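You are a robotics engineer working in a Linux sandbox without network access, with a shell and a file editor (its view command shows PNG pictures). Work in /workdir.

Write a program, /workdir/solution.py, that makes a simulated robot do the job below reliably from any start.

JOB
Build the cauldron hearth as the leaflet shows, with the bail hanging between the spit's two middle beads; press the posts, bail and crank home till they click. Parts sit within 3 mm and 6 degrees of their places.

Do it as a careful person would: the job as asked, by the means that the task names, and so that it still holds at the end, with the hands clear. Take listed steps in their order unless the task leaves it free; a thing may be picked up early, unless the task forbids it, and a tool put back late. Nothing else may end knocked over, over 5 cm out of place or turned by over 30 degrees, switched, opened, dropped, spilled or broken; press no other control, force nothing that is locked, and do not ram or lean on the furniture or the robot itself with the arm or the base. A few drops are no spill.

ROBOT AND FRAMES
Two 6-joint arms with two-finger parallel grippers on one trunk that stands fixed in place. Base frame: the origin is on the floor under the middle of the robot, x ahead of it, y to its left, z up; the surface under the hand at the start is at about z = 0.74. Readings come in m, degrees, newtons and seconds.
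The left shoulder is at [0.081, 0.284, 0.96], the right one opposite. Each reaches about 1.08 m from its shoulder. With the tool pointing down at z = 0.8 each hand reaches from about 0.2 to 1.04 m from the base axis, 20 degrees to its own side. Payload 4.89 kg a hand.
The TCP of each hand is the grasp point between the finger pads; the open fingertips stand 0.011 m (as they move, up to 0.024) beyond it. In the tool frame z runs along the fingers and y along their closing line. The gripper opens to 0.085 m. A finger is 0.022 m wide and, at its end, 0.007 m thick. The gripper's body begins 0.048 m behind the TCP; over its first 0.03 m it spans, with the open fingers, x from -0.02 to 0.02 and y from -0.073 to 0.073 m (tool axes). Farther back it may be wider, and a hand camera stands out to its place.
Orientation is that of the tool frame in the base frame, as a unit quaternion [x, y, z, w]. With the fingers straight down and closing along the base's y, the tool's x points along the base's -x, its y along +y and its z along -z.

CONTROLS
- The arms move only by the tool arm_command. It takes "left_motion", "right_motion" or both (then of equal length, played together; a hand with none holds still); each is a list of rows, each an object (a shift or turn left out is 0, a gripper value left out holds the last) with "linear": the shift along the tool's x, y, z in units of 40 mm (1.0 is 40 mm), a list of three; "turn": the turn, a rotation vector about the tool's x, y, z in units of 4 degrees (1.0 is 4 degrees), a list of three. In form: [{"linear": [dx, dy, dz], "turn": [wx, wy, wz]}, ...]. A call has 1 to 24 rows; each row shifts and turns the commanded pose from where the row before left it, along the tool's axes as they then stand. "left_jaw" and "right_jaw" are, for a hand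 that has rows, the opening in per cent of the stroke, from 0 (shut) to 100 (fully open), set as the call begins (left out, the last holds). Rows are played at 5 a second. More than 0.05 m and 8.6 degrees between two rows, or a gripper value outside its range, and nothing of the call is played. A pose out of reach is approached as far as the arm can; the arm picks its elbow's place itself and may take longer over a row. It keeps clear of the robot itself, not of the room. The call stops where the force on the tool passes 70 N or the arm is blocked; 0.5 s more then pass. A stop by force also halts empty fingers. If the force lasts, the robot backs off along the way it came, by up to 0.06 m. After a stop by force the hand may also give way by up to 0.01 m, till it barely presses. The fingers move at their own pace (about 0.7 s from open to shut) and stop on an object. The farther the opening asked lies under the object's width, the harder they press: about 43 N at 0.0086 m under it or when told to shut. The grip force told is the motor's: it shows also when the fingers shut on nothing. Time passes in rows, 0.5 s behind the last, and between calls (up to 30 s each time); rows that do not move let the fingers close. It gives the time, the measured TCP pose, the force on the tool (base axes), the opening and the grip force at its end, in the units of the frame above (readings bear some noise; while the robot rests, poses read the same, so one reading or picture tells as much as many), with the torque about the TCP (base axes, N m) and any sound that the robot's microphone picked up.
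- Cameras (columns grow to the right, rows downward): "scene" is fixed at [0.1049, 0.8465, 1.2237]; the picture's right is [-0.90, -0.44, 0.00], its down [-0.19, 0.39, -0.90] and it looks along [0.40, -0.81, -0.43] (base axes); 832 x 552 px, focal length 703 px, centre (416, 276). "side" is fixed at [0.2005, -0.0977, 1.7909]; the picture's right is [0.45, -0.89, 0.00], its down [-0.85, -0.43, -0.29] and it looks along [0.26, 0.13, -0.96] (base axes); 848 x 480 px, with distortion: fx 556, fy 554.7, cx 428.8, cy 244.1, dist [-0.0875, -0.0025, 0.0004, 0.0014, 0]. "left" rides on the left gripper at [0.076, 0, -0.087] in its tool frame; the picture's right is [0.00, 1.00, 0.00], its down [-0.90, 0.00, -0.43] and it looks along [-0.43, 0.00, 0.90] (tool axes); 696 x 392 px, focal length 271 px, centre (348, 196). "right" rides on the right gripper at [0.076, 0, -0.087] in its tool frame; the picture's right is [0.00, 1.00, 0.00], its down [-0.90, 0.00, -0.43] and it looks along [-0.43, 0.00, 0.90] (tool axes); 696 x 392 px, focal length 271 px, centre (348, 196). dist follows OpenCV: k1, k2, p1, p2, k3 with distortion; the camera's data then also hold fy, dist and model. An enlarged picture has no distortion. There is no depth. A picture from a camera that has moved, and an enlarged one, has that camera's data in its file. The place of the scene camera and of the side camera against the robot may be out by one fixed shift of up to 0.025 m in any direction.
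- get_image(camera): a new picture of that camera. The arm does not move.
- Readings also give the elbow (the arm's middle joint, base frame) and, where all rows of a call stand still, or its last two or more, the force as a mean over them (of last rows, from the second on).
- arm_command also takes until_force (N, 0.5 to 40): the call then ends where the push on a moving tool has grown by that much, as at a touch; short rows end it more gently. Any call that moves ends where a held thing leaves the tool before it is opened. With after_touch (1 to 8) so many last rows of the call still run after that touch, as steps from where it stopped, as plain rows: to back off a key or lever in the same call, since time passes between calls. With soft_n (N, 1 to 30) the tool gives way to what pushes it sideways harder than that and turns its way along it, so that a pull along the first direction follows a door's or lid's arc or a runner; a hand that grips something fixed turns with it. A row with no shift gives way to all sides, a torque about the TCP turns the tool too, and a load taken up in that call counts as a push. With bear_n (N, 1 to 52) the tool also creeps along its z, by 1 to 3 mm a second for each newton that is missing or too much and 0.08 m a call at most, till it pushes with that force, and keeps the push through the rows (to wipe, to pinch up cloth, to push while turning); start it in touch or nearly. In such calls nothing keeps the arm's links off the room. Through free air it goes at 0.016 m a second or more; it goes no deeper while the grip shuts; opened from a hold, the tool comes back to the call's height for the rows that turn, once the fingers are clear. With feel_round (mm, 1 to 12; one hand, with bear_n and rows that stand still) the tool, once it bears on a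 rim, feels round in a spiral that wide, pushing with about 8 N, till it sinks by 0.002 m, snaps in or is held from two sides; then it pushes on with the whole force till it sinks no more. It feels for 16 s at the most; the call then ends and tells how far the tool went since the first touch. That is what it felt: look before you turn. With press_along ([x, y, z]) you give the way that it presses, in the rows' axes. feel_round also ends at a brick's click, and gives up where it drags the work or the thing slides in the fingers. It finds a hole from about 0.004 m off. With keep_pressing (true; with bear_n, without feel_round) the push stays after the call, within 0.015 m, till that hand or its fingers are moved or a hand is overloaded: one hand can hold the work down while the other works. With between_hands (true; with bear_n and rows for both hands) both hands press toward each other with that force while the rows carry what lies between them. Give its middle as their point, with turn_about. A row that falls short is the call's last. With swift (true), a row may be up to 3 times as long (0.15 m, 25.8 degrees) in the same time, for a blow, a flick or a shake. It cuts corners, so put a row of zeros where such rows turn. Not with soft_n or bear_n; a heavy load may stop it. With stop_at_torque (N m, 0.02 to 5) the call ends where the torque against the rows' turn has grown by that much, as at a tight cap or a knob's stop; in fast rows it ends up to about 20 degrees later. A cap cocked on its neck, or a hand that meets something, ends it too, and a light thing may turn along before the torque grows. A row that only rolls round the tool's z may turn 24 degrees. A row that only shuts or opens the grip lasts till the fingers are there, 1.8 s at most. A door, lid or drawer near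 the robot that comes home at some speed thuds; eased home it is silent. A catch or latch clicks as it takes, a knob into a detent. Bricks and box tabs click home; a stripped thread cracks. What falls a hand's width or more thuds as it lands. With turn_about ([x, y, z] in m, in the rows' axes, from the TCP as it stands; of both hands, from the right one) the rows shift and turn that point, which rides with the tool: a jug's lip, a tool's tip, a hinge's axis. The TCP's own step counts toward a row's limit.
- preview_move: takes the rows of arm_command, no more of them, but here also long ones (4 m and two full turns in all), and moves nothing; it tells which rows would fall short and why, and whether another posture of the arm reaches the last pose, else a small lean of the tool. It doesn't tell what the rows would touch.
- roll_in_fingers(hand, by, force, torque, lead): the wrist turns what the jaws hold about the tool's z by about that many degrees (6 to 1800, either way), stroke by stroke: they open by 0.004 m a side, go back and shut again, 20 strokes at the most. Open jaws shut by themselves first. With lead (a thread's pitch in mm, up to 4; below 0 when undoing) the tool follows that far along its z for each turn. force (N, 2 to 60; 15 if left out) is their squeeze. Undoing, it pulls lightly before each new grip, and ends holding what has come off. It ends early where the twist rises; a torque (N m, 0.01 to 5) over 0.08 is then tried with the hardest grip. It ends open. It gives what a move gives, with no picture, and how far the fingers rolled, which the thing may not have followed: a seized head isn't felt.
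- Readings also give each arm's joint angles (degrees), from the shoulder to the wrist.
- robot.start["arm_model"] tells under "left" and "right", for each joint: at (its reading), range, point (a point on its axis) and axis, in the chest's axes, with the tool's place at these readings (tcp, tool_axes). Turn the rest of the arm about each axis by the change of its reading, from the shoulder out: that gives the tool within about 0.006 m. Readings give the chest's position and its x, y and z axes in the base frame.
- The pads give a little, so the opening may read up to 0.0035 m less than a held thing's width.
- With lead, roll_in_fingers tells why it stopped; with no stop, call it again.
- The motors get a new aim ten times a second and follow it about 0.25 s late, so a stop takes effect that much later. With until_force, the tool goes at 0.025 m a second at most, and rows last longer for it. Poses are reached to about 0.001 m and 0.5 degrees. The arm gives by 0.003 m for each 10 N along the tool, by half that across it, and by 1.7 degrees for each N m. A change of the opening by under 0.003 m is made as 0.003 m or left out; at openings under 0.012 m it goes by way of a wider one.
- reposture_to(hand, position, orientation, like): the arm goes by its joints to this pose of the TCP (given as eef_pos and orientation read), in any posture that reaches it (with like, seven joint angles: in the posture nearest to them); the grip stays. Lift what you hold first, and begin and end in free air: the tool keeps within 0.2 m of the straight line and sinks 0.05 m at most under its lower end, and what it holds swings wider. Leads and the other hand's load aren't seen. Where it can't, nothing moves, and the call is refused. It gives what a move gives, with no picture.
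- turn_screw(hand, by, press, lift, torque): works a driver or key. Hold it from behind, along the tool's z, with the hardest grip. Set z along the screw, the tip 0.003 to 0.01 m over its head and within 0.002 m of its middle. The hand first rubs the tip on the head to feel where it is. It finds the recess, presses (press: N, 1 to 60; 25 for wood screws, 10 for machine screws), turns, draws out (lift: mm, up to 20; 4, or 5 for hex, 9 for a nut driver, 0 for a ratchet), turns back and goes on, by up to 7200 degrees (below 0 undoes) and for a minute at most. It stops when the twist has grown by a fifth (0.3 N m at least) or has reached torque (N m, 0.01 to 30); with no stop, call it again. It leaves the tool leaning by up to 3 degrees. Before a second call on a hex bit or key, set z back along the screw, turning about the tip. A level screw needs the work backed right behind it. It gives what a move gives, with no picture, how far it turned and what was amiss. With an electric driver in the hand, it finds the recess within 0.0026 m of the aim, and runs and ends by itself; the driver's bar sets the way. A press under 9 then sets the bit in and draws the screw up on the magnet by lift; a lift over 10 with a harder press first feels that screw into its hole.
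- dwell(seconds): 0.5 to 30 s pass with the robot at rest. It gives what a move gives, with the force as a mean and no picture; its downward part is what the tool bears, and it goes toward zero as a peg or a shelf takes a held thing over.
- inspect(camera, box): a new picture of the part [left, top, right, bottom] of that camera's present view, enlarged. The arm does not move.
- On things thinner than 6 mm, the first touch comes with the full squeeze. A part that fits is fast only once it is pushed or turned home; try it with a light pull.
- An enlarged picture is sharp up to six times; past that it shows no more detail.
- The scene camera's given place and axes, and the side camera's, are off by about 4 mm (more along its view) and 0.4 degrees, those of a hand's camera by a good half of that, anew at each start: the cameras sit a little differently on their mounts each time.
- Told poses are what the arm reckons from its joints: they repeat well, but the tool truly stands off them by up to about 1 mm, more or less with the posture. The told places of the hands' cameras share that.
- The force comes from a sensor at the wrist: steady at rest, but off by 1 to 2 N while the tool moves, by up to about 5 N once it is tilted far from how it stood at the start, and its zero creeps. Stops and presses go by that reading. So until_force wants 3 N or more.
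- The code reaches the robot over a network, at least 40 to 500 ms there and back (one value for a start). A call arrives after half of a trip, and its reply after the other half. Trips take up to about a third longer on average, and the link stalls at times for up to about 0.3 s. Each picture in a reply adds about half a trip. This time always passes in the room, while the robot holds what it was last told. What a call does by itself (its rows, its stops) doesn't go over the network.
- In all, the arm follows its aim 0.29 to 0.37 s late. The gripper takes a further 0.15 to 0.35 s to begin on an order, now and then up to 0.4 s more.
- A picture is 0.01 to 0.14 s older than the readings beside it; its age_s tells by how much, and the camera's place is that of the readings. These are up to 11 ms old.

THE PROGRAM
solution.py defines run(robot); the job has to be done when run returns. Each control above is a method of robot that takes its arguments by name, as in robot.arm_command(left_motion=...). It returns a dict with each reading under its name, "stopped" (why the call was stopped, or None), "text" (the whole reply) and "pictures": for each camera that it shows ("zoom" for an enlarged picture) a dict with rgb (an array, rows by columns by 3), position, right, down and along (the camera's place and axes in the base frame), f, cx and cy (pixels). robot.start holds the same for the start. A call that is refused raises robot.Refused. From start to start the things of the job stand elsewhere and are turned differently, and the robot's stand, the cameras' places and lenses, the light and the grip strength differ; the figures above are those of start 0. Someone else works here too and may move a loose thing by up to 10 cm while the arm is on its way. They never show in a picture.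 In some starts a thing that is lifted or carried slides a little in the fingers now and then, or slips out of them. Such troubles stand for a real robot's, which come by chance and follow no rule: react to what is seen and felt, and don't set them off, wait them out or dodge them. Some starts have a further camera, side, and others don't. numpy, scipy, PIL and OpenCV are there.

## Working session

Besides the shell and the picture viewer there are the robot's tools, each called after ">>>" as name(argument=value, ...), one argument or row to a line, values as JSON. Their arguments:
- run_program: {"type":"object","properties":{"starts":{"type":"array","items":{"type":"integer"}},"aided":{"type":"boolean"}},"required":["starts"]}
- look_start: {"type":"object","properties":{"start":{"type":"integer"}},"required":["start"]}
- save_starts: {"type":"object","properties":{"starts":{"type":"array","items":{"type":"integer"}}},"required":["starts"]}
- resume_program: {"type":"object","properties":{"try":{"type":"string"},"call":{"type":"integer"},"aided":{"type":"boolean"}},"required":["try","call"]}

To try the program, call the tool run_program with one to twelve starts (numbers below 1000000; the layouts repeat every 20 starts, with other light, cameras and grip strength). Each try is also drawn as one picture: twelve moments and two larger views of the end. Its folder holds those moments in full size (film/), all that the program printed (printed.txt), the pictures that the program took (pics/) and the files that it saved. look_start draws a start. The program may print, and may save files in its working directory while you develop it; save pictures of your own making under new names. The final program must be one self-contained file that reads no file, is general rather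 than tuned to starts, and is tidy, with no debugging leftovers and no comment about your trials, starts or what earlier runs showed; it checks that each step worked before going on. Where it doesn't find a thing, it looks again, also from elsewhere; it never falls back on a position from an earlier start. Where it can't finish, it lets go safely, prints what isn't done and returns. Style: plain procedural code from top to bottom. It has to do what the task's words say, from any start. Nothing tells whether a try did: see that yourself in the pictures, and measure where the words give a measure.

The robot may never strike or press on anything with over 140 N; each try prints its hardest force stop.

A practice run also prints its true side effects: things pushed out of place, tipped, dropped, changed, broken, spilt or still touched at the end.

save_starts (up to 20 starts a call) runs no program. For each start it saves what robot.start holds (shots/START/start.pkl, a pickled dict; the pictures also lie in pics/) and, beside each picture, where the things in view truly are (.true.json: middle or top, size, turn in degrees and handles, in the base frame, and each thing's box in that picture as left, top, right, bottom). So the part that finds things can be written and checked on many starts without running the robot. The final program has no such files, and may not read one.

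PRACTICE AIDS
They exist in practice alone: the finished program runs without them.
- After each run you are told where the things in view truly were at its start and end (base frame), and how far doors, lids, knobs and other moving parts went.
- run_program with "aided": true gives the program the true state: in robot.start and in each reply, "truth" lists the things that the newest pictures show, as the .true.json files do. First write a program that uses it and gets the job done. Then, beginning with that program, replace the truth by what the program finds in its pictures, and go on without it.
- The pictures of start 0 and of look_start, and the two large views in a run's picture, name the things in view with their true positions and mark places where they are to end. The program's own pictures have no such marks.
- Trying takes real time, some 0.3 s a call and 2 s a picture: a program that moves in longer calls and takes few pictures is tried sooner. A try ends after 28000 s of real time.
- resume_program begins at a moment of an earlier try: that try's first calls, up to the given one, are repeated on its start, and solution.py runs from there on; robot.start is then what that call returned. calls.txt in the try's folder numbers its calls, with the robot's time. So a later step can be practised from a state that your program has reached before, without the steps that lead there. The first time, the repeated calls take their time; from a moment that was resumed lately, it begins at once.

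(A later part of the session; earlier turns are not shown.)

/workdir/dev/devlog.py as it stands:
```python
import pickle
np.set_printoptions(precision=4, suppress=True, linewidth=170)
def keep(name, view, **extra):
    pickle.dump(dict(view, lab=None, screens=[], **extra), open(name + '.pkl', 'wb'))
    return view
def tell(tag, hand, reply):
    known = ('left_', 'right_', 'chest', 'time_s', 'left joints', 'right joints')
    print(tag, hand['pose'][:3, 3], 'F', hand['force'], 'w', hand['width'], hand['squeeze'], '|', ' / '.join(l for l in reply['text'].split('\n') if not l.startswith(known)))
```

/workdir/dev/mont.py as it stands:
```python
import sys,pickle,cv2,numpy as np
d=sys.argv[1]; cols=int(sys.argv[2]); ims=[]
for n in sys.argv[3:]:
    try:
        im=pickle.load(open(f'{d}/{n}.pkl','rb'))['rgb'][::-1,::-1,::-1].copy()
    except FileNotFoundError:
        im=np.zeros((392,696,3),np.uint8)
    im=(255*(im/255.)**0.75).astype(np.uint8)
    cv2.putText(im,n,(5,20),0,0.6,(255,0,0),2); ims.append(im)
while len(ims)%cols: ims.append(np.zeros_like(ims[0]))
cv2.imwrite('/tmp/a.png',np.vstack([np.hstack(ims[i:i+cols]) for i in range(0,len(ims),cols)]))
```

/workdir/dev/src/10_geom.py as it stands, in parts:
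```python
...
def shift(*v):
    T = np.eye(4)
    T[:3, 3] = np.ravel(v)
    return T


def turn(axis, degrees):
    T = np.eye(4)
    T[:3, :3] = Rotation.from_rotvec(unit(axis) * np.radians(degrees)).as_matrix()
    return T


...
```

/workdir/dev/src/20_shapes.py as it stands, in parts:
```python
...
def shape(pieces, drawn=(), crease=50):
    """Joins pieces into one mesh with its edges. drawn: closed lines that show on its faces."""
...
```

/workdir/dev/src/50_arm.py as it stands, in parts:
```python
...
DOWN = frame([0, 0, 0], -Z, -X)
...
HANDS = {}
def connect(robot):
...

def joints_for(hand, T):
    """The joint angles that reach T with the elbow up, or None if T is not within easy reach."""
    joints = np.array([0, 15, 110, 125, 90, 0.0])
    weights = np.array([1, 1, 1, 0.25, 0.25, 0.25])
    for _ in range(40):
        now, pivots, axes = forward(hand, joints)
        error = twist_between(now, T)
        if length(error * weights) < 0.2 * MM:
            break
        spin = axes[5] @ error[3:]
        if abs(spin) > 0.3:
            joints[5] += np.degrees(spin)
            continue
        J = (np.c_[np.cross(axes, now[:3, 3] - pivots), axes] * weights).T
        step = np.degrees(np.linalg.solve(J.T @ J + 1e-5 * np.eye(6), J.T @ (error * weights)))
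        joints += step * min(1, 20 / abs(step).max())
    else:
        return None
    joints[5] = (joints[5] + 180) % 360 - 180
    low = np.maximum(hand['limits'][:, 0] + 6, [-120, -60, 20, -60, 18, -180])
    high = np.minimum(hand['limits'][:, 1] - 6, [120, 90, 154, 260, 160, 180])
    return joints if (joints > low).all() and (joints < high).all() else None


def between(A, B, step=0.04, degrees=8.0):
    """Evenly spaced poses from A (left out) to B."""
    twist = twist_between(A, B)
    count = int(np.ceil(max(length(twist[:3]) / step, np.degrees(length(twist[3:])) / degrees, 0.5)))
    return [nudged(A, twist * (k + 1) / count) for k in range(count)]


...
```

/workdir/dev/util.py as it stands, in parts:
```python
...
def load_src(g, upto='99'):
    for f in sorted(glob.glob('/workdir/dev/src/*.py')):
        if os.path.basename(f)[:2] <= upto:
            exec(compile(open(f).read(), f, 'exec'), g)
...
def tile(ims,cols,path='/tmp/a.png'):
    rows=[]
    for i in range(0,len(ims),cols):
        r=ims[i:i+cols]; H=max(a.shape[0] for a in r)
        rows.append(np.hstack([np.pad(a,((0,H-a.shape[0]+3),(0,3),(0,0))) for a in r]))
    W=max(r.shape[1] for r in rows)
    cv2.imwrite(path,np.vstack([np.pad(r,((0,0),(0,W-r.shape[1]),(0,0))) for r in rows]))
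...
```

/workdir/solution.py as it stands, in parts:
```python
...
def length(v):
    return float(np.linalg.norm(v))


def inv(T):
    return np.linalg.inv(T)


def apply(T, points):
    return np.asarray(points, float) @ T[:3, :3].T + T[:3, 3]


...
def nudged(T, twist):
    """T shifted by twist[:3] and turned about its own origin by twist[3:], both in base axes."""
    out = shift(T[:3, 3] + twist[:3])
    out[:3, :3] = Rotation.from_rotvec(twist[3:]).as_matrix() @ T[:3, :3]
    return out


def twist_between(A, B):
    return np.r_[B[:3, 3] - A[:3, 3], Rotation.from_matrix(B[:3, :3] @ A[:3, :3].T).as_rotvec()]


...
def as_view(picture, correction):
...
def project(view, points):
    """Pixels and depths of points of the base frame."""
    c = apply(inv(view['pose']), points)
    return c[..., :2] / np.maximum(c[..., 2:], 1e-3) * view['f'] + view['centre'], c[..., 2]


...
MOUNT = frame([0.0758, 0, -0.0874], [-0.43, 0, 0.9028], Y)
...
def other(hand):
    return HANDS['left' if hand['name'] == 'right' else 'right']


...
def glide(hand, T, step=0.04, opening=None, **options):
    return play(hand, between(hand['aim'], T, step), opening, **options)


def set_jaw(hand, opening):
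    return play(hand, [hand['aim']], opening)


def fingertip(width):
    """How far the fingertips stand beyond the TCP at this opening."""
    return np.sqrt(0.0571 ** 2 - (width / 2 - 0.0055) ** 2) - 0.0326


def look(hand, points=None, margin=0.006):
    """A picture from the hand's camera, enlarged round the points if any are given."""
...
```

View /tmp/a.png

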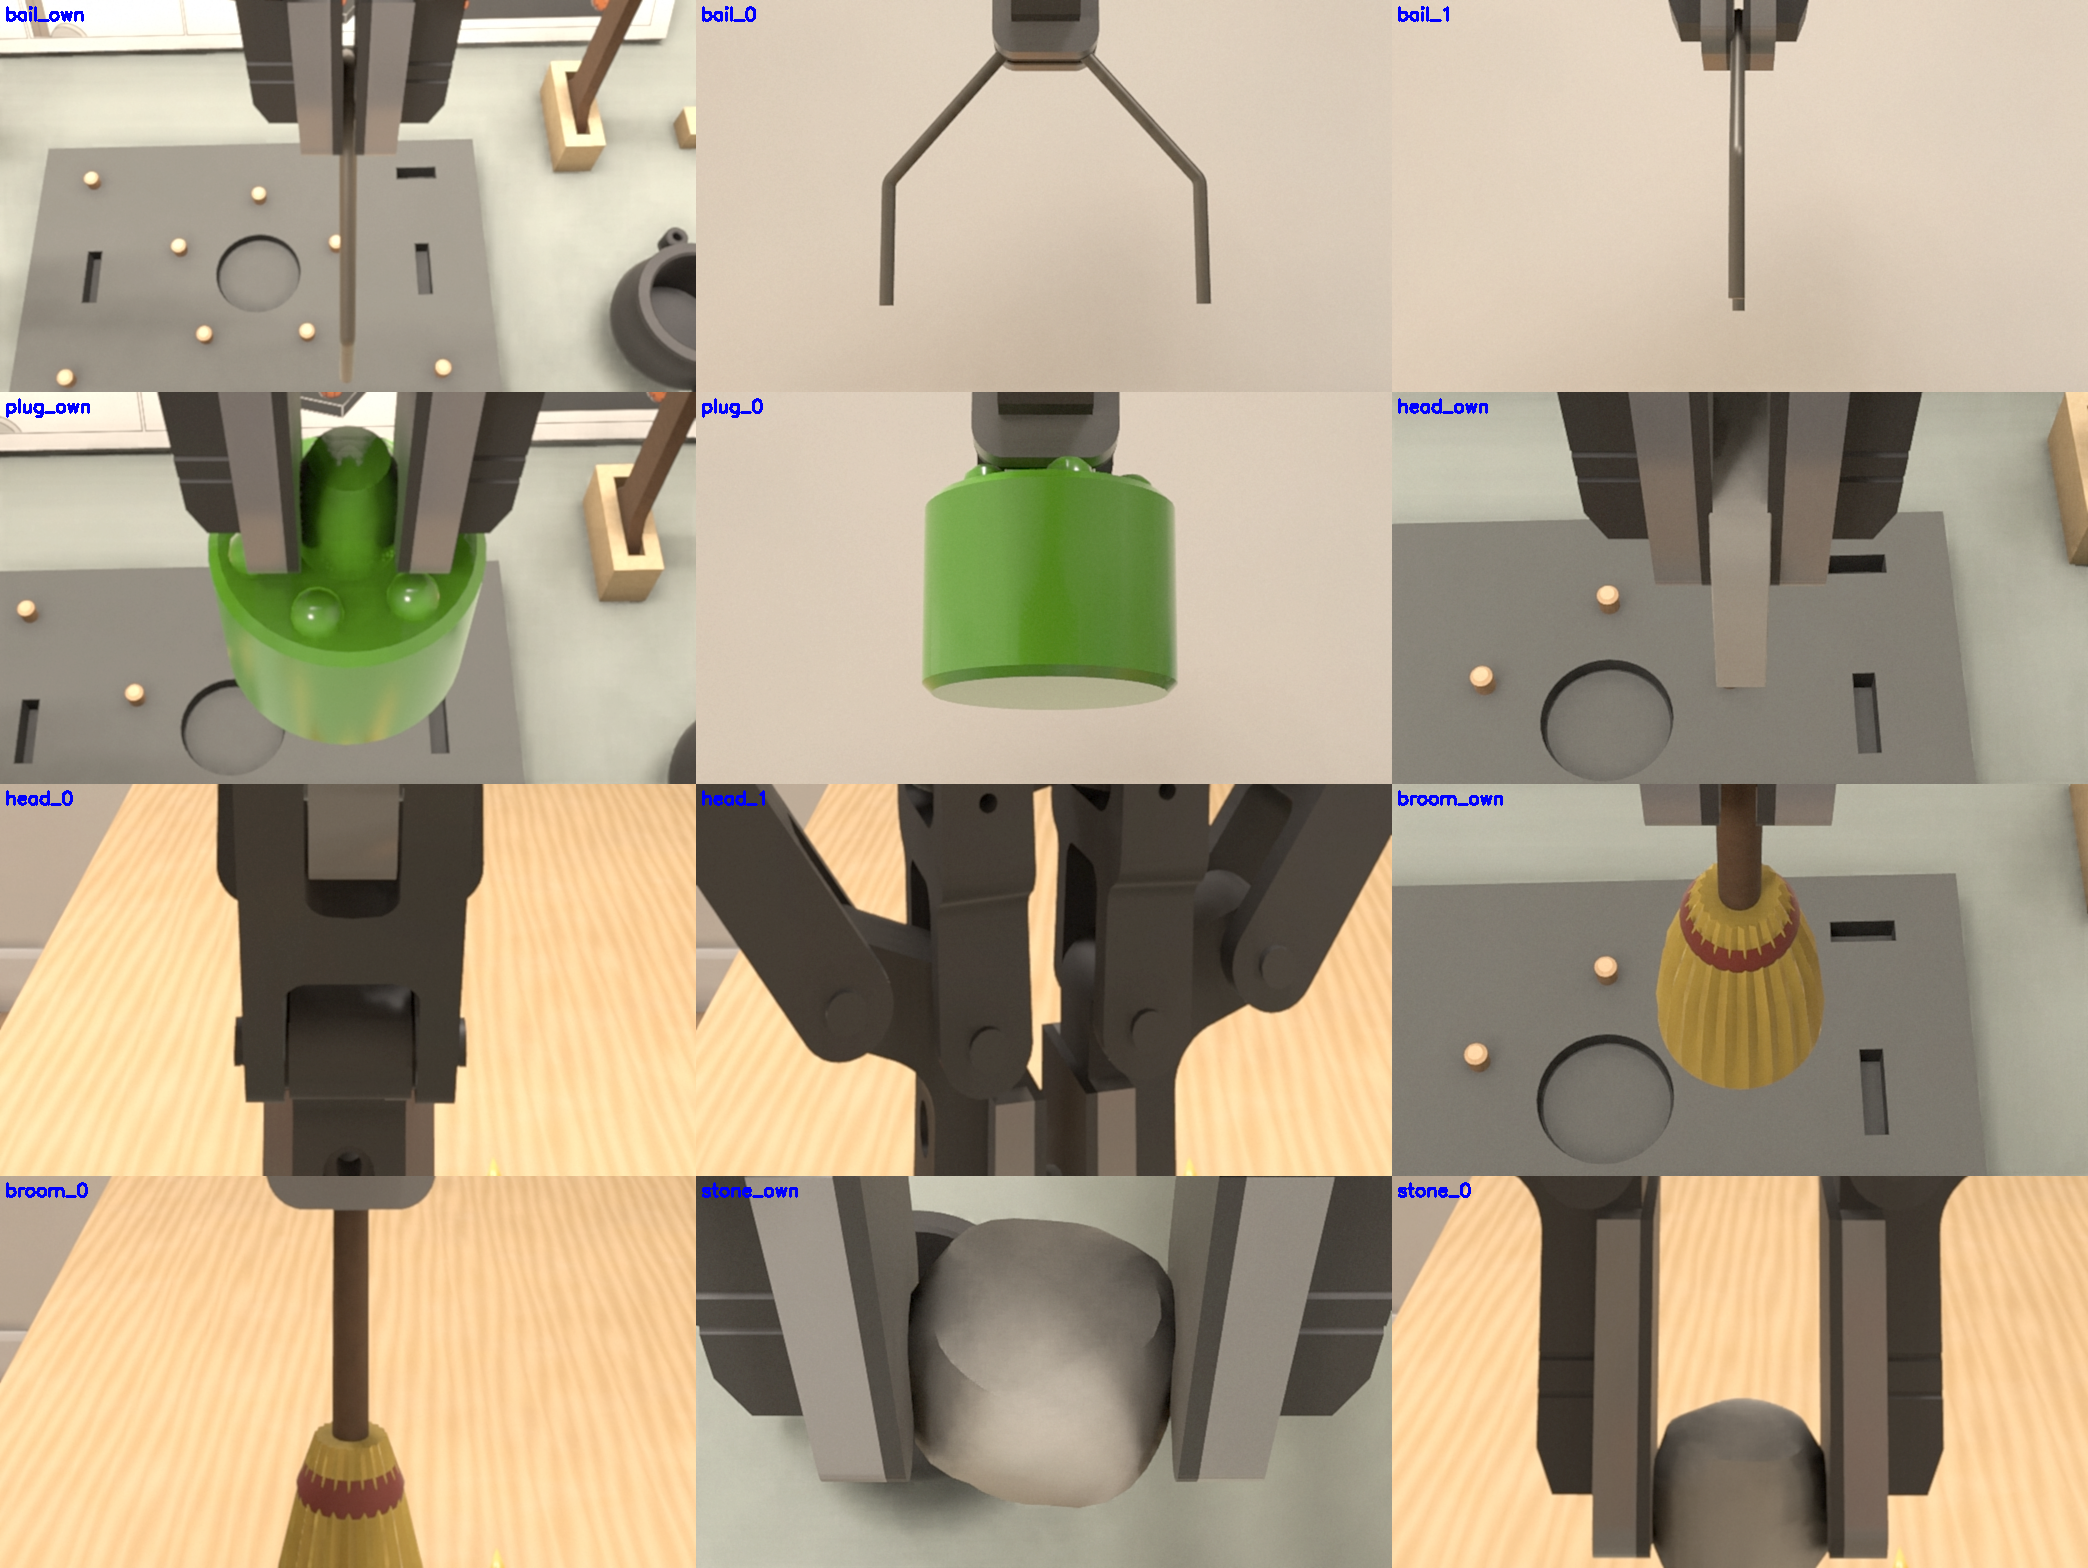

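View /workdir/runs/008_start0/film.png

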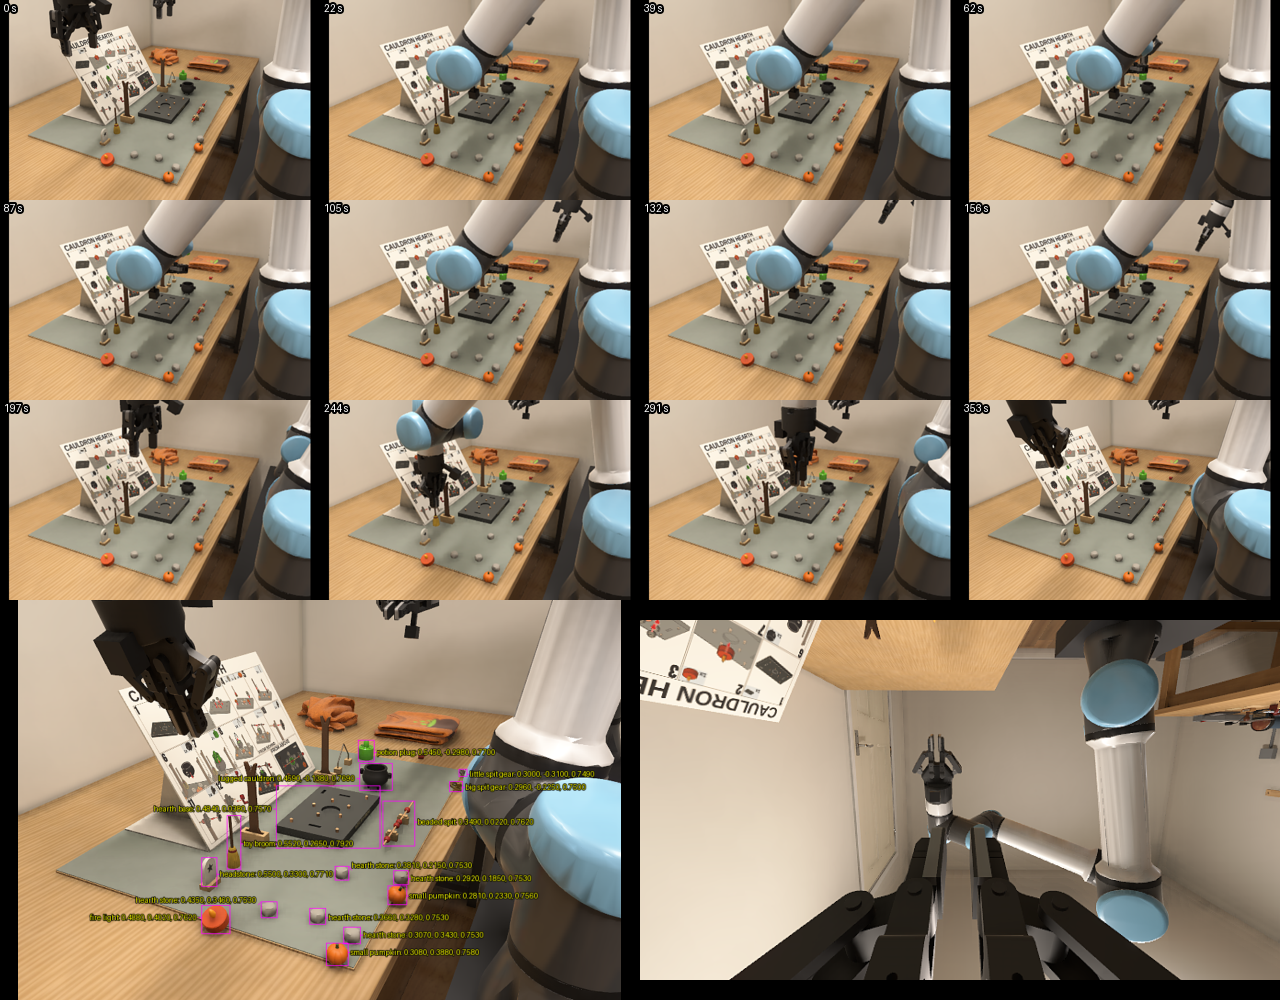

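```bash
cd /workdir/dev; cat > t.py <<'EOF'
from util import *
load_src(globals())
class Rb: pass
r=Rb(); r.start=pickle.load(open('/workdir/shots/0/start.pkl','rb')); connect(r)
L,R=HANDS['left'],HANDS['right']
print(L['limits'],L['pivots'],L['axes'],L['zero'])
src=open('src/50_arm.py').read().replace("return joints if (joints > low).all() and (joints < high).all() else None","return joints")
exec(src.split('def joints_for')[1].split('def between')[0].join(['def joints_for','']))
for h,T in [(L,shift(0.308,0.3877,0.8222)@DOWN),(L,shift(0.308,0.3877,0.775)@DOWN),(L,shift(0.366,0.327,0.7735)@DOWN),(R,shift(0.2899,-0.2272,0.833)@turn(Y,-14)@DOWN),(R,shift(0.291,-0.3119,0.9389)@turn(Y,-21)@DOWN),(L,shift(0.308,0.3877,0.775)@turn(Y,15)@DOWN),(R,shift(0.308,0.3877,0.775)@DOWN)]:
    print(joints_for(h,T))
EOF
python3 t.py
```

```text
[[-170.  170.]
 [ -95.  112.]
 [   2.  164.]
 [ -66.  273.]
 [-170.  170.]
 [-175.  175.]] [[0.06   0.4201 0.9599]
 [0.0814 0.2838 0.9599]
 [0.0708 0.4147 1.3848]
 [0.4469 0.4737 1.2912]
 [0.4665 0.3483 1.2912]
 [0.5653 0.3638 1.1912]] [[ 0.      0.     -1.    ]
 [-0.155   0.9879  0.    ]
 [-0.155   0.9879  0.    ]
 [ 0.155  -0.9879  0.    ]
 [ 0.9879  0.155   0.0001]
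 [-0.0001 -0.0002  1.    ]] [ -8.92   1.33 102.49 103.82  90.01  -8.94]
[-24.962  -20.3875 158.9922 138.5972  89.9995 -24.9591]
[-24.9619  -3.5672 163.0177 159.443   89.9995 -24.959 ]
[ -7.8492   6.8765 152.2757 159.1447  89.9996  -7.8462]
[ 17.0472 -11.7437 159.4268 161.0882  94.0599  16.5676]
[-11.2366 -58.3066 156.1513 118.4821  85.9869 -10.5064]
[-19.4589   1.5608 152.1603 139.5345  94.9452 -18.8403]
[ 63.8039  60.9356  51.4577 112.3914  89.9938  63.8025]
```

```bash
cd /workdir/dev; ls ../runs/008_start0/film; python3 - <<'EOF'
import cv2,glob,numpy as np
fs=sorted(glob.glob('/workdir/runs/008_start0/film/*'))
ims=[cv2.imread(f) for f in fs]
print([i.shape for i in ims][:3])
out=[cv2.resize(i[170:270,450:620],None,fx=3,fy=3,interpolation=cv2.INTER_CUBIC) for i in (ims[0],ims[2],ims[3],ims[4],ims[8],ims[11])]
cv2.imwrite('/tmp/a.png',np.vstack([np.hstack(out[:3]),np.hstack(out[3:])]))
EOF
```

```text
00_0s.png
01_22s.png
02_39s.png
03_62s.png
04_87s.png
05_105s.png
06_132s.png
07_156s.png
08_197s.png
09_244s.png
10_291s.png
11_353s.png
[(400, 640, 3), (400, 640, 3), (400, 640, 3)]
```

View /tmp/a.png

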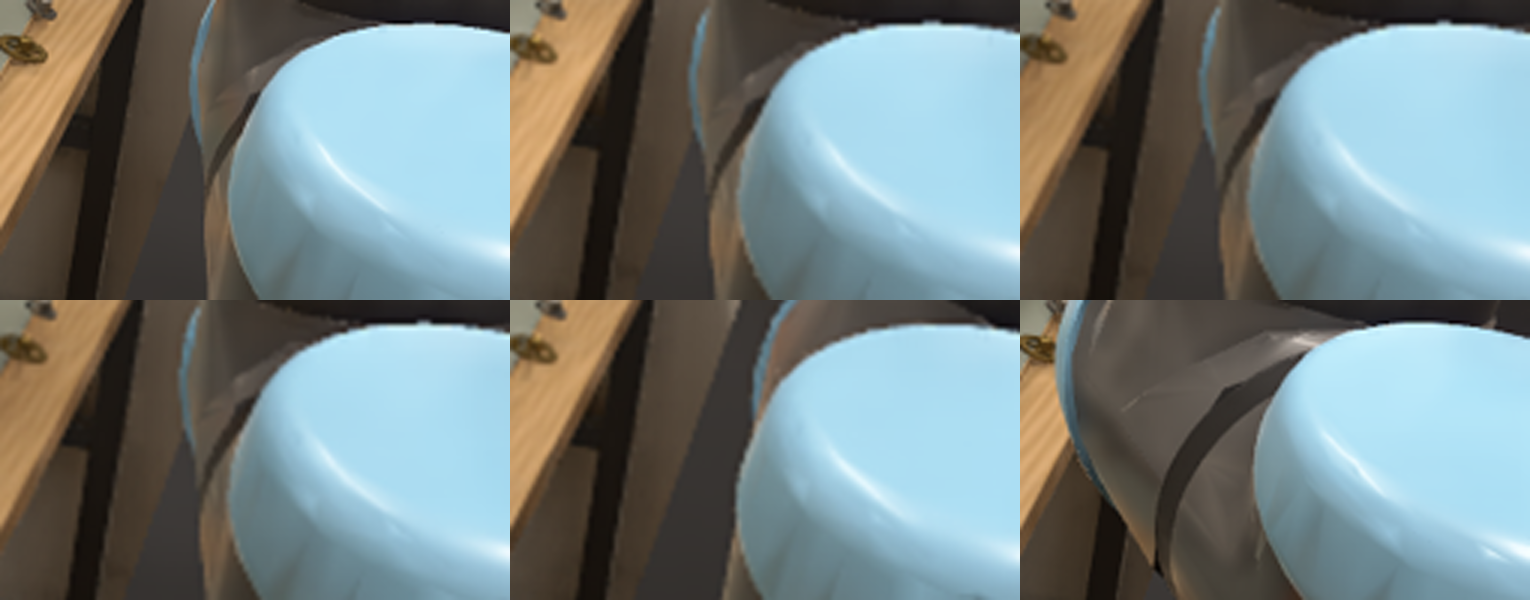

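```bash
cd /workdir/dev; python3 - <<'EOF'
import cv2,glob,numpy as np
fs=sorted(glob.glob('/workdir/runs/008_start0/film/*'))
ims=[cv2.imread(f) for f in fs]
out=[cv2.resize(i[125:200,340:460],None,fx=4,fy=4,interpolation=cv2.INTER_CUBIC) for i in (ims[0],ims[1],ims[2],ims[3],ims[8],ims[11])]
cv2.imwrite('/tmp/a.png',np.vstack([np.hstack(out[:3]),np.hstack(out[3:])]))
EOF
```

```text
(no output)
```

View /tmp/a.png

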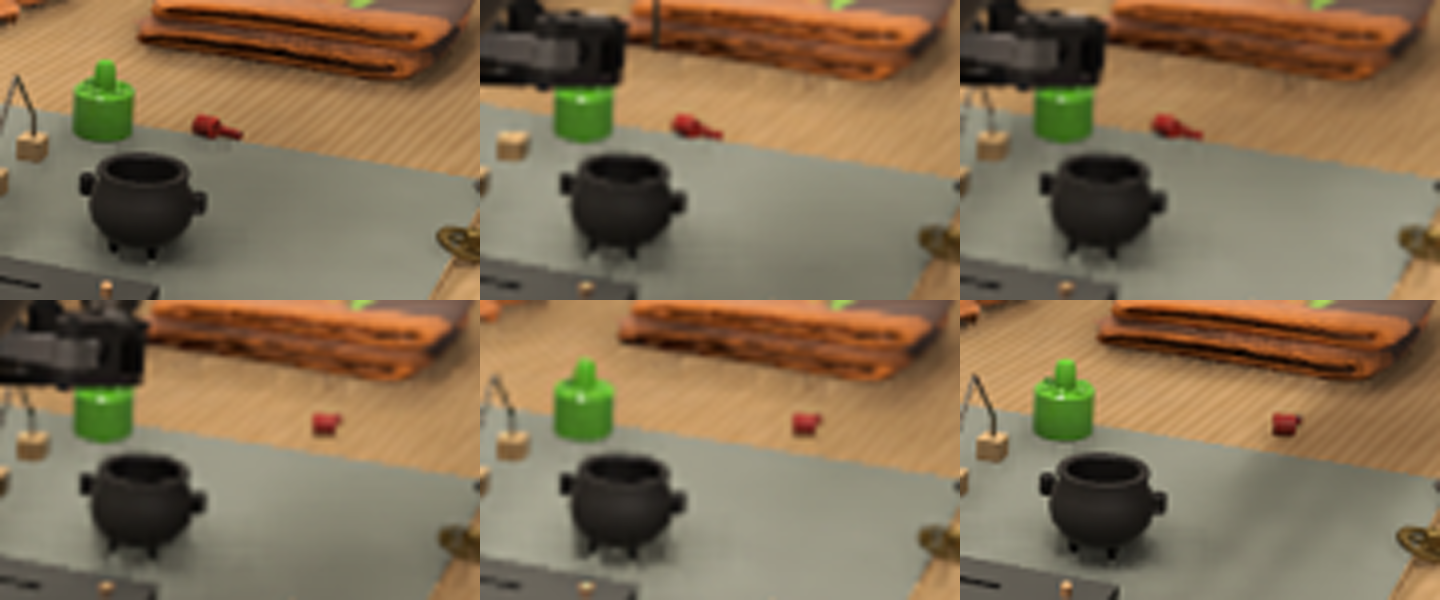

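```bash
cd /workdir/dev; cat > t.py <<'EOF'
from util import *
ims=[]
for s in range(20):
    st=pickle.load(open(f'/workdir/shots/{s}/start.pkl','rb')); P=st['pictures']; p=P['scene']
    tr={}
    for c in P:
        for t in json.load(open(f'/workdir/shots/{s}/pics/000_{c}.true.json')): tr[t['name']]=t
    b=tr.get('hearth base')
    d=np.array(b['centre'])-p['position']
    print(s,np.round(p['position'],2),'f',round(p['f']),p['rgb'].shape[:2],'dist' in p,'range %.2f el %.0f az %.0f'%(np.linalg.norm(d),np.degrees(np.arcsin(-d[2]/np.linalg.norm(d))),np.degrees(np.arctan2(d[1],d[0]))),'side' in P,'hf',round(P['left']['f']),round(P['right']['f']),P['left']['rgb'].shape[:2],b['centre'],b['yaw'],np.round(st['chest position'],3))
    ims.append(cv2.resize(p['rgb'][...,::-1],(400,265),interpolation=cv2.INTER_AREA))
tile(ims,5)
EOF
python3 t.py
```

```text
Traceback (most recent call last):
  File "/workdir/dev/t.py", line 7, in <module>
    for t in json.load(open(f'/workdir/shots/{s}/pics/000_{c}.true.json')): tr[t['name']]=t
                                                                               ~^^^^^^^^
TypeError: string indices must be integers, not 'str'
```

View /tmp/a.png

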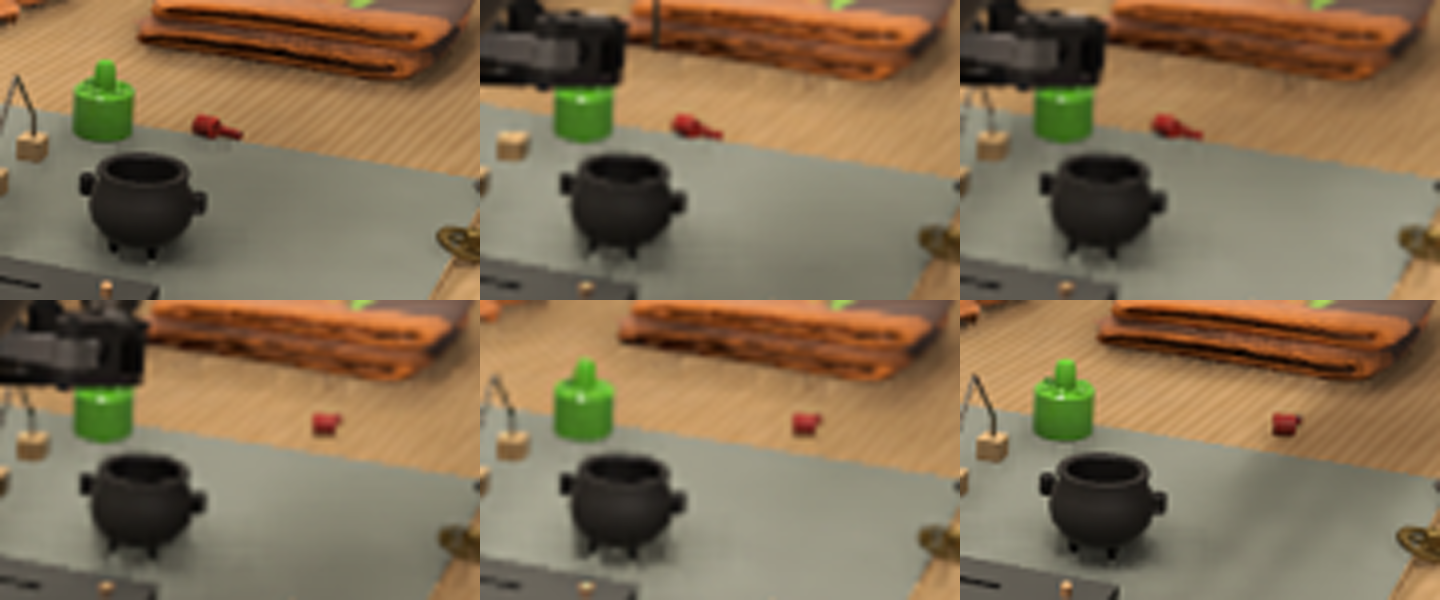

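```bash
cd /workdir/dev; sed -i "s/true.json')): tr/true.json'))['things']: tr/" t.py; python3 t.py
```

```text
0 [0.1  0.85 1.22] f 703 (552, 832) False range 1.01 el 28 az -65 True hf 271 271 (392, 696) [0.484, 0.038, 0.757] -88.0 [-0.    0.    0.96]
1 [0.16 0.76 1.1 ] f 683 (552, 832) False range 0.91 el 22 az -67 True hf 271 271 (392, 696) [0.482, -0.022, 0.757] -88.0 [0.   0.   0.96]
2 [0.12 0.9  1.11] f 749 (552, 832) False range 1.03 el 20 az -60 True hf 271 271 (392, 696) [0.608, 0.068, 0.757] -93.0 [ 0.   -0.    0.96]
3 [0.23 0.72 1.07] f 720 (552, 832) False range 1.01 el 18 az -67 True hf 271 271 (392, 696) [0.603, -0.16, 0.757] -90.0 [-0.   -0.    0.96]
4 [0.31 0.86 1.08] f 758 (552, 832) False range 1.04 el 18 az -77 True hf 271 271 (392, 696) [0.53, -0.107, 0.757] -90.0 [-0.    0.    0.96]
5 [ 0.2  -0.82  1.18] f 682 (552, 832) False range 0.91 el 28 az 65 True hf 271 271 (392, 696) [0.533, -0.092, 0.757] -91.0 [0.   0.   0.96]
6 [0.23 0.89 1.18] f 689 (552, 832) False range 0.97 el 26 az -66 True hf 271 271 (392, 696) [0.58, 0.093, 0.757] -90.0 [-0.    0.    0.96]
7 [0.08 0.81 1.2 ] f 728 (552, 832) False range 1.04 el 25 az -68 True hf 271 271 (392, 696) [0.431, -0.063, 0.757] -89.0 [-0.   -0.    0.96]
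8 [0.28 0.82 1.16] f 669 (552, 832) False range 0.97 el 25 az -73 True hf 271 271 (392, 696) [0.531, -0.03, 0.757] -87.0 [-0.   -0.    0.96]
9 [-0.01  1.17  1.35] f 758 (552, 832) False range 1.36 el 26 az -66 True hf 271 271 (392, 696) [0.48, 0.043, 0.757] -90.0 [-0.    0.    0.96]
10 [ 0.14 -0.78  1.23] f 758 (552, 832) False range 0.98 el 29 az 61 True hf 271 271 (392, 696) [0.557, -0.034, 0.757] -85.0 [ 0.   -0.    0.96]
11 [0.08 0.72 1.07] f 748 (552, 832) False range 0.97 el 19 az -54 True hf 271 271 (392, 696) [0.617, -0.018, 0.757] -87.0 [0.   0.   0.96]
12 [0.14 0.73 1.12] f 746 (552, 832) False range 0.95 el 22 az -59 True hf 271 271 (392, 696) [0.595, -0.024, 0.757] -96.0 [0.   0.   0.96]
13 [0.2  1.17 1.17] f 758 (552, 832) False range 1.27 el 19 az -79 True hf 271 271 (392, 696) [0.43, -0.007, 0.757] -90.0 [-0.    0.    0.96]
14 [0.09 0.9  1.15] f 695 (552, 832) False range 1.03 el 22 az -69 True hf 271 271 (392, 696) [0.442, 0.017, 0.757] -91.0 [0.   0.   0.96]
15 [0.03 0.81 1.19] f 758 (552, 832) False range 1.05 el 24 az -59 True hf 271 271 (392, 696) [0.52, -0.014, 0.757] -88.0 [ 0.   -0.    0.96]
16 [0.16 0.96 1.05] f 750 (552, 832) False range 0.91 el 19 az -71 True hf 271 271 (392, 696) [0.43, 0.143, 0.757] -90.0 [-0.   -0.    0.96]
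17 [0.07 0.89 1.11] f 730 (552, 832) False range 1.02 el 20 az -57 True hf 271 271 (392, 696) [0.588, 0.087, 0.757] -89.0 [-0.   -0.    0.96]
18 [0.08 1.05 1.32] f 758 (552, 832) False range 1.34 el 25 az -63 True hf 271 271 (392, 696) [0.634, -0.032, 0.757] -87.0 [0.   0.   0.96]
19 [0.08 0.73 1.15] f 758 (552, 832) False range 0.98 el 24 az -50 True hf 271 271 (392, 696) [0.668, 0.038, 0.757] -92.0 [0.   0.   0.96]
```

View /tmp/a.png

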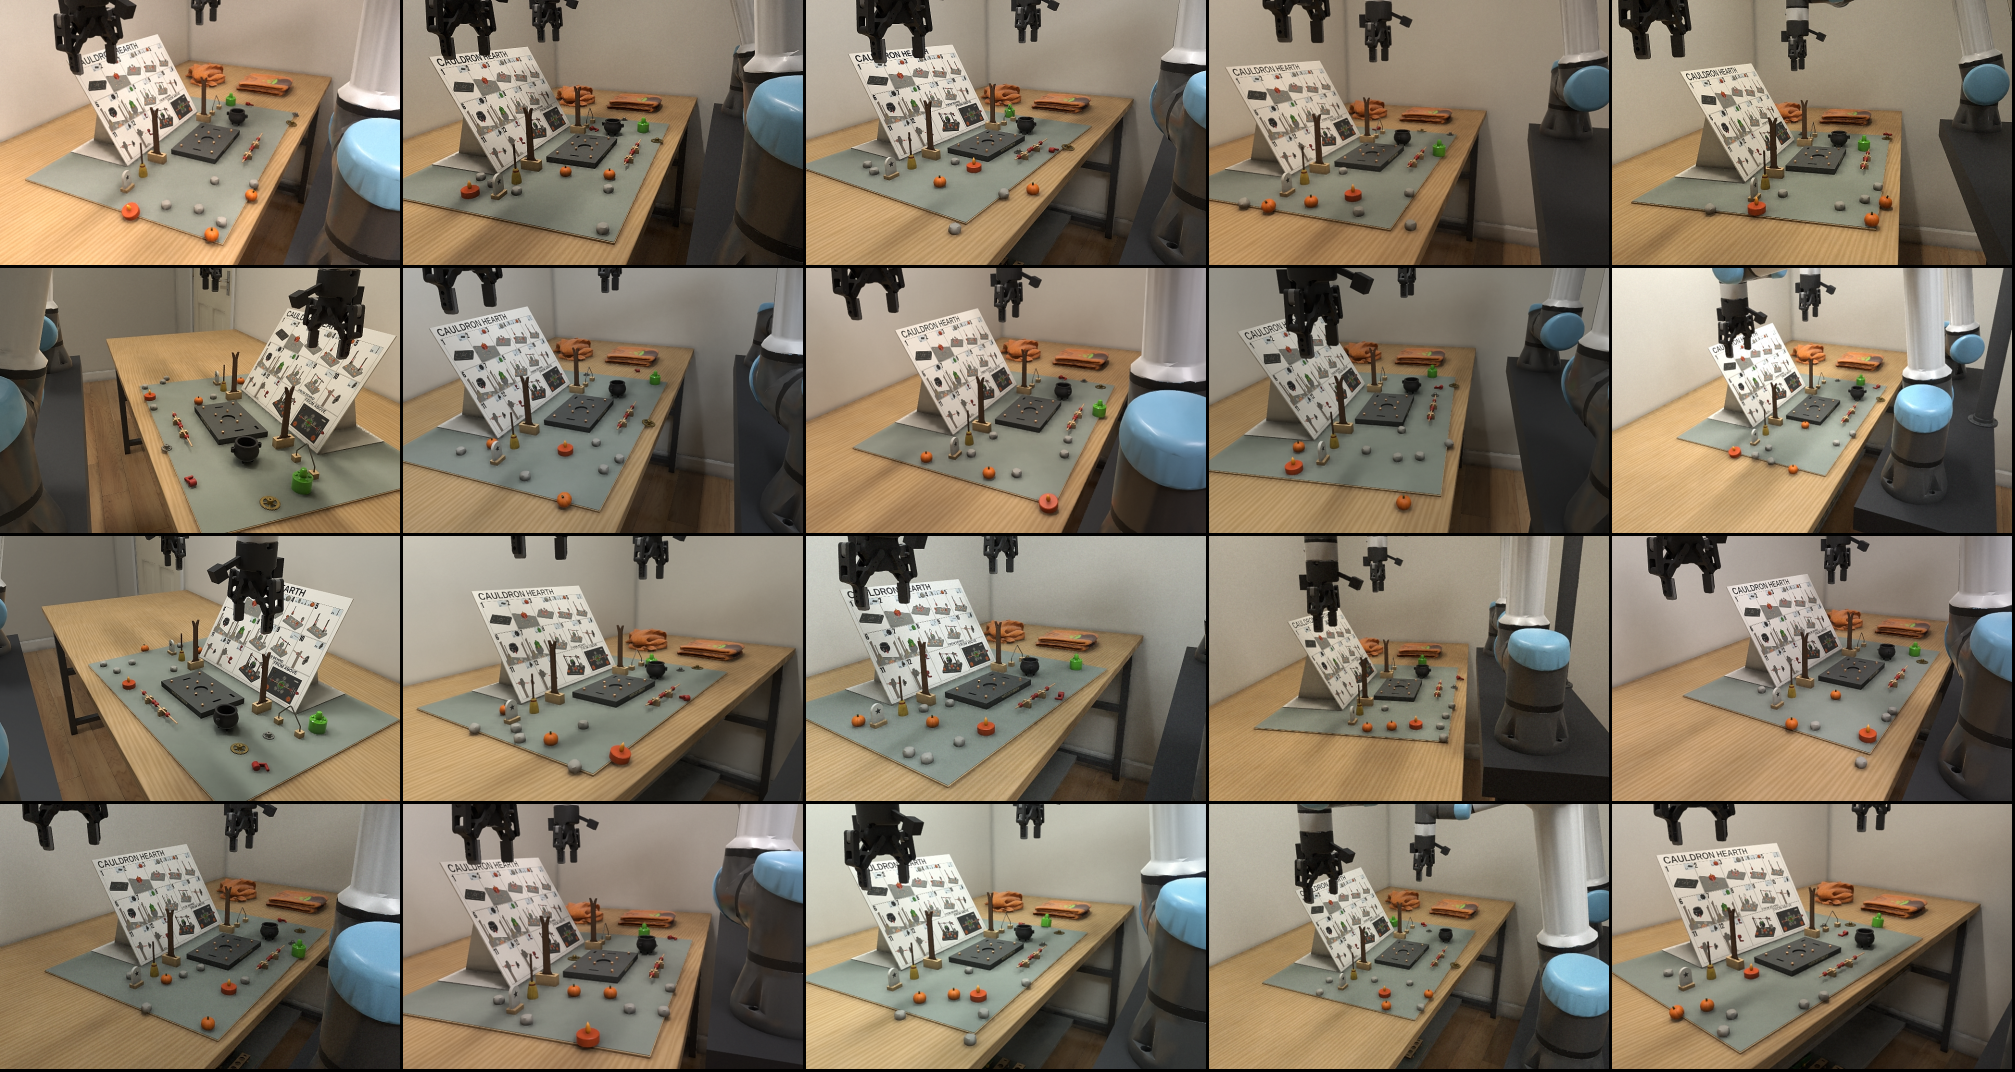

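```bash
cd /workdir/dev; cat > e2.py <<'EOF'
def run(robot):
    connect(robot)
    L, R = HANDS['left'], HANDS['right']
    k = [1e3,1e3,1e3,57.3,57.3,57.3]
    R['correction'] = nudged(np.eye(4), np.array([1.45,-1.48,4.13,-0.15,-0.17,0.08])/k)
    L['correction'] = nudged(np.eye(4), np.array([-0.65,0.55,1.95,0.075,0.207,-0.045])/k)
    up = lambda T, z: shift(0, 0, z - T[2, 3]) @ T
    def go(h, T, step=0.04, **kw):
        r = glide(h, T, step, **kw)
        e = twist_between(h['aim'], h['pose'])
        if length(e[:3]) > 0.002:
            tell('SHORT %s' % e, h, r); h['aim'] = h['pose']
        return r
    def scene(name, p, half):
        lens = robot.start['pictures']['scene']
        v = as_view(lens, np.eye(4)); px, d = project(v, p)
        w = max(832 / 12, half * lens['f'] / d * 1.5); box = [px[0] - w, px[1] - w * 552 / 832, px[0] + w, px[1] + w * 552 / 832]
        keep(name, as_view(robot.inspect(camera='scene', box=[int(round(b)) for b in box])['pictures']['zoom'], np.eye(4)))
    def show(name, h, G, w, low, half=0.02, yaws=(0, -75), lean=0, tilt=0):
        o = other(h)
        go(h, up(h['aim'], 1.0)); go(h, up(G, 1.0), opening=w + 0.012)
        go(h, shift(0, 0, 0.03) @ G); go(h, G, 0.015)
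        tell(name + ' grip', h, set_jaw(h, 0))
        go(h, shift(0, 0, 0.03) @ G, 0.01)
        scene(name + '_scene', apply(h['pose'], [0, 0, fingertip(w) + low - half * 0.4]), half)
        go(h, up(G, 1.0))
        P = shift(0.43, 0.0, 0.94 + low + lean) @ turn(X, -tilt * h['side'])
        go(h, up(P @ turn(Z, yaws[0] * h['side']) @ DOWN, 1.03))
        for j, y in enumerate(yaws):
            go(h, P @ turn(Z, y * h['side']) @ DOWN); set_jaw(h, None)
            tip = apply(h['pose'], [0, 0, fingertip(w) + low - half * 0.4])
            if j == 0: keep(name + '_own', look(h, tip, half), tool=h['pose'], width=h['width'])
            keep(f'{name}_{j}', look(o, tip, half), tool=h['pose'], width=h['width'])
        go(h, up(h['aim'], 1.03)); go(h, up(G, 1.0)); go(h, shift(0, 0, 0.03) @ G)
        tell(' back', h, go(h, G, 0.005, until_force=6)); set_jaw(h, h['width'] + 0.012); go(h, up(G, 1.0))
    def top(x, y, tipz, yaw, w, tilt=np.eye(4)):
        return shift(x, y, tipz) @ tilt @ turn(Z, yaw) @ DOWN @ shift(0, 0, -fingertip(w))
    def gear(x, y, z, tilt):
        return shift(x, y, z) @ turn(Y, -tilt) @ shift(0, 0, -0.002) @ turn(Y, 34) @ DOWN @ shift(0.011, 0, -fingertip(0.011))
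    T = shift(0.43, 0.22, 0.90) @ turn(Z, -90) @ turn(Y, -75) @ DOWN @ inv(shift(MOUNT[:3, 3]))
    go(L, shift(0.42, 0.3, 1.05) @ DOWN); go(L, shift(0, 0, 0.1) @ T); go(L, T)
    show('post', R, top(0.5635, -0.11, 0.872, 2, 0.006), 0.006, 0.125, yaws=(0, -90), lean=-0.02)
    show('big', R, gear(0.296, -0.2253, 0.750, 14), 0.011, 0.005, half=0.02, lean=0.02, yaws=(-90, 90), tilt=20)
    show('little', R, gear(0.2995, -0.31, 0.749, 21), 0.011, 0.005, half=0.016, lean=0.02, yaws=(-90,), tilt=20)
    go(R, shift(0.45, -0.3, 1.05) @ DOWN)
    go(L, shift(0, 0, 0.1) @ L['aim']); go(L, shift(0.42, 0.3, 1.05) @ DOWN)
    T = shift(0.43, -0.22, 0.90) @ turn(Z, 90) @ turn(Y, -75) @ DOWN @ inv(shift(MOUNT[:3, 3]))
    go(R, shift(0, 0, 0.1) @ T); go(R, T)
    show('head', L, top(0.55, 0.33, 0.772, -88, 0.006), 0.006, 0.026, half=0.025, yaws=(0, -90))
    show('broom', L, top(0.552, 0.265, 0.81, 0, 0.0045), 0.0045, 0.064, half=0.02, lean=0.0, yaws=(0,), tilt=20)
    show('stone', L, top(0.366, 0.327, 0.7495, 0, 0.022), 0.022, 0.003, half=0.012, lean=0.03, yaws=(-90,), tilt=30)
    show('pumpkin', L, top(0.308, 0.388, 0.7525, 0, 0.028, turn(Y, 15)), 0.028, 0.003, half=0.016, lean=0.03, yaws=(-90,), tilt=30)
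    show('fire', L, top(0.488, 0.3995, 0.7515, 90, 0.036, turn(X, -22)), 0.036, 0.005, half=0.022, lean=0.03, yaws=(-90,), tilt=20)
EOF
cat src/*.py devlog.py e2.py > ../solution.py; cat > t.py <<'EOF'
from util import *
load_src(globals())
class Rb: pass
r=Rb(); r.start=pickle.load(open('/workdir/shots/0/start.pkl','rb')); connect(r)
L,R=HANDS['left'],HANDS['right']
for z in (0,0.1,0.22):
  for x,y,t in ((0.296,-0.2253,20),(0.2995,-0.31,13)): print(joints_for(R,shift(x+0.01,y,0.775+z)@turn(Y,t)@DOWN))
EOF
python3 t.py
```

```text
[ 10.089    9.869  140.9971 131.1482  86.5606   9.4911]
[ -4.6139   2.9956 150.5711 140.6045  91.0318  -4.4974]
[ 10.0936  -5.5281 134.5334 109.2823  86.5572   9.4934]
[ -4.6139 -15.9627 142.8364 113.9116  91.0318  -4.4975]
[ 10.1095 -15.1883 122.0872  87.1725  86.5509   9.5077]
[ -4.6139 -25.8041 128.9642  90.198   91.0318  -4.4975]
```

>>> run_program(
  starts=[0],
)

```text
start 0: the program ran to its end; ended at 250 s after 169 calls; force stops 0; side effects: none; picture: runs/009_start0/film.png
truly, at the start (base frame, m): hearth base middle [0.484, 0.038, 0.757], turned -88.0 degrees; fire light middle [0.488, 0.402, 0.762], turned 132.0 degrees; hearth stone middle [0.292, 0.185, 0.753], turned -89.0 degrees; hearth stone middle [0.366, 0.327, 0.753], turned 49.0 degrees; hearth stone middle [0.307, 0.343, 0.753], turned -4.0 degrees; hearth stone middle [0.435, 0.346, 0.753], turned 168.0 degrees; hearth stone middle [0.381, 0.215, 0.753], turned -162.0 degrees; small pumpkin middle [0.308, 0.388, 0.758], turned -127.0 degrees; small pumpkin middle [0.281, 0.233, 0.756], turned 43.0 degrees; toy broom middle [0.552, 0.265, 0.792], turned -88.0 degrees; headstone middle [0.55, 0.33, 0.771], turned -88.0 degrees;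 lugged cauldron middle [0.459, -0.138, 0.769], turned 2.0 degrees; potion plug middle [0.545, -0.297, 0.77], turned 156.0 degrees; beaded spit middle [0.349, 0.022, 0.762], turned -178.0 degrees; big spit gear middle [0.296, -0.225, 0.75], turned -141.0 degrees; little spit gear middle [0.3, -0.31, 0.749], turned -63.0 degrees
truly, at the end (base frame, m): hearth base middle [0.484, 0.038, 0.757], turned -88.0 degrees; fire light middle [0.468, 0.257, 0.762], turned 81.0 degrees; hearth stone middle [0.292, 0.185, 0.753], turned -89.0 degrees; hearth stone middle [0.366, 0.327, 0.753], turned 49.0 degrees; hearth stone middle [0.307, 0.343, 0.753], turned -4.0 degrees; hearth stone middle [0.435, 0.346, 0.753], turned 168.0 degrees; hearth stone middle [0.381, 0.215, 0.753], turned -162.0 degrees; small pumpkin middle [0.309, 0.389, 0.758], turned -127.0 degrees; small pumpkin middle [0.281, 0.233, 0.756], turned 43.0 degrees; toy broom middle [0.553, 0.265, 0.792], turned -88.0 degrees; headstone middle [0.55, 0.33, 0.771], turned -88.0 degrees; lugged cauldron middle [0.459, -0.138, 0.769], turned 2.0 degrees; potion plug middle [0.545, -0.297, 0.77], turned 156.0 degrees; beaded spit middle [0.349, 0.022, 0.762], turned -178.0 degrees; big spit gear middle [0.295, -0.226, 0.75], turned -146.0 degrees; little spit gear middle [0.3, -0.31, 0.75], turned -67.0 degrees
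post grip [ 0.5638 -0.1106  0.8962] F [-0.35  0.11  1.04] w 0.006 41.5 | 
 back [ 0.5639 -0.1102  0.8968] F [0.4 0.2 0.9] w 0.006 41.8 | 
big grip [ 0.2944 -0.2258  0.7745] F [ 0.32 -0.61  0.45] w 0.0108 43.0 | 
 back [ 0.294  -0.2253  0.7753] F [ 0.2 -1.1 -0.7] w 0.0108 42.7 | 
little grip [ 0.2944 -0.3105  0.7741] F [ 0.44 -0.27  0.32] w 0.0104 41.8 | 
 back [ 0.2949 -0.3103  0.7741] F [ 0.7 -0.5  0.1] w 0.0104 42.2 | stopped in row 7 (right hand): the force on the tool changed by as much as was asked; the commanded pose now lies on the row's line, as far along as the tool got
head grip [0.5497 0.3307 0.7977] F [0.54 0.03 0.35] w 0.006 41.9 | 
 back [0.5502 0.3306 0.8016] F [0.  0.3 0.4] w 0.006 42.3 | stopped in row 7 (left hand): the force on the tool changed by as much as was asked; the commanded pose now lies on the row's line, as far along as the tool got
broom grip [0.5517 0.265  0.8343] F [0.04 0.16 0.22] w 0.0048 38.9 | 
 back [0.5522 0.2651 0.8345] F [ 0.1 -0.1  2.7] w 0.0048 39.7 | 
stone grip [0.3657 0.3265 0.7723] F [0.05 0.38 0.48] w 0.0216 43.2 | 
 back [0.3656 0.3269 0.7722] F [0.  0.1 0.4] w 0.0216 42.8 | 
SHORT [-0.0016 -0.0009 -0.0015 -0.0037 -0.0091  0.0025] [0.3126 0.3871 0.9985] F [0.7 0.  0.2] w 0.0407 0.0 | 
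pumpkin grip [0.3128 0.389  0.7759] F [0.58 0.32 0.57] w 0.0272 42.6 | 
 back [0.3137 0.3894 0.7757] F [0.6 0.4 0.7] w 0.0272 42.7 | 
SHORT [-0.0003  0.0013 -0.0016  0.0042  0.01   -0.0005] [0.4877 0.4095 0.7713] F [ 0.2  0.5 -0.8] w 0.0484 0.2 | 
fire grip [0.4873 0.4094 0.7716] F [ 0.34  0.52 -0.62] w 0.0356 42.2 | 
 back [0.4878 0.4082 0.7723] F [ 0.4  0.1 -0.7] w 0.0 33.8 |
```

```bash
cd /workdir/dev; python3 mont.py ../runs/009_start0 3 post_0 post_1 post_own big_own big_0 big_1 little_own little_0 head_0 head_1 broom_0 stone_0 pumpkin_own pumpkin_0 fire_0
```

```text
(no output)
```

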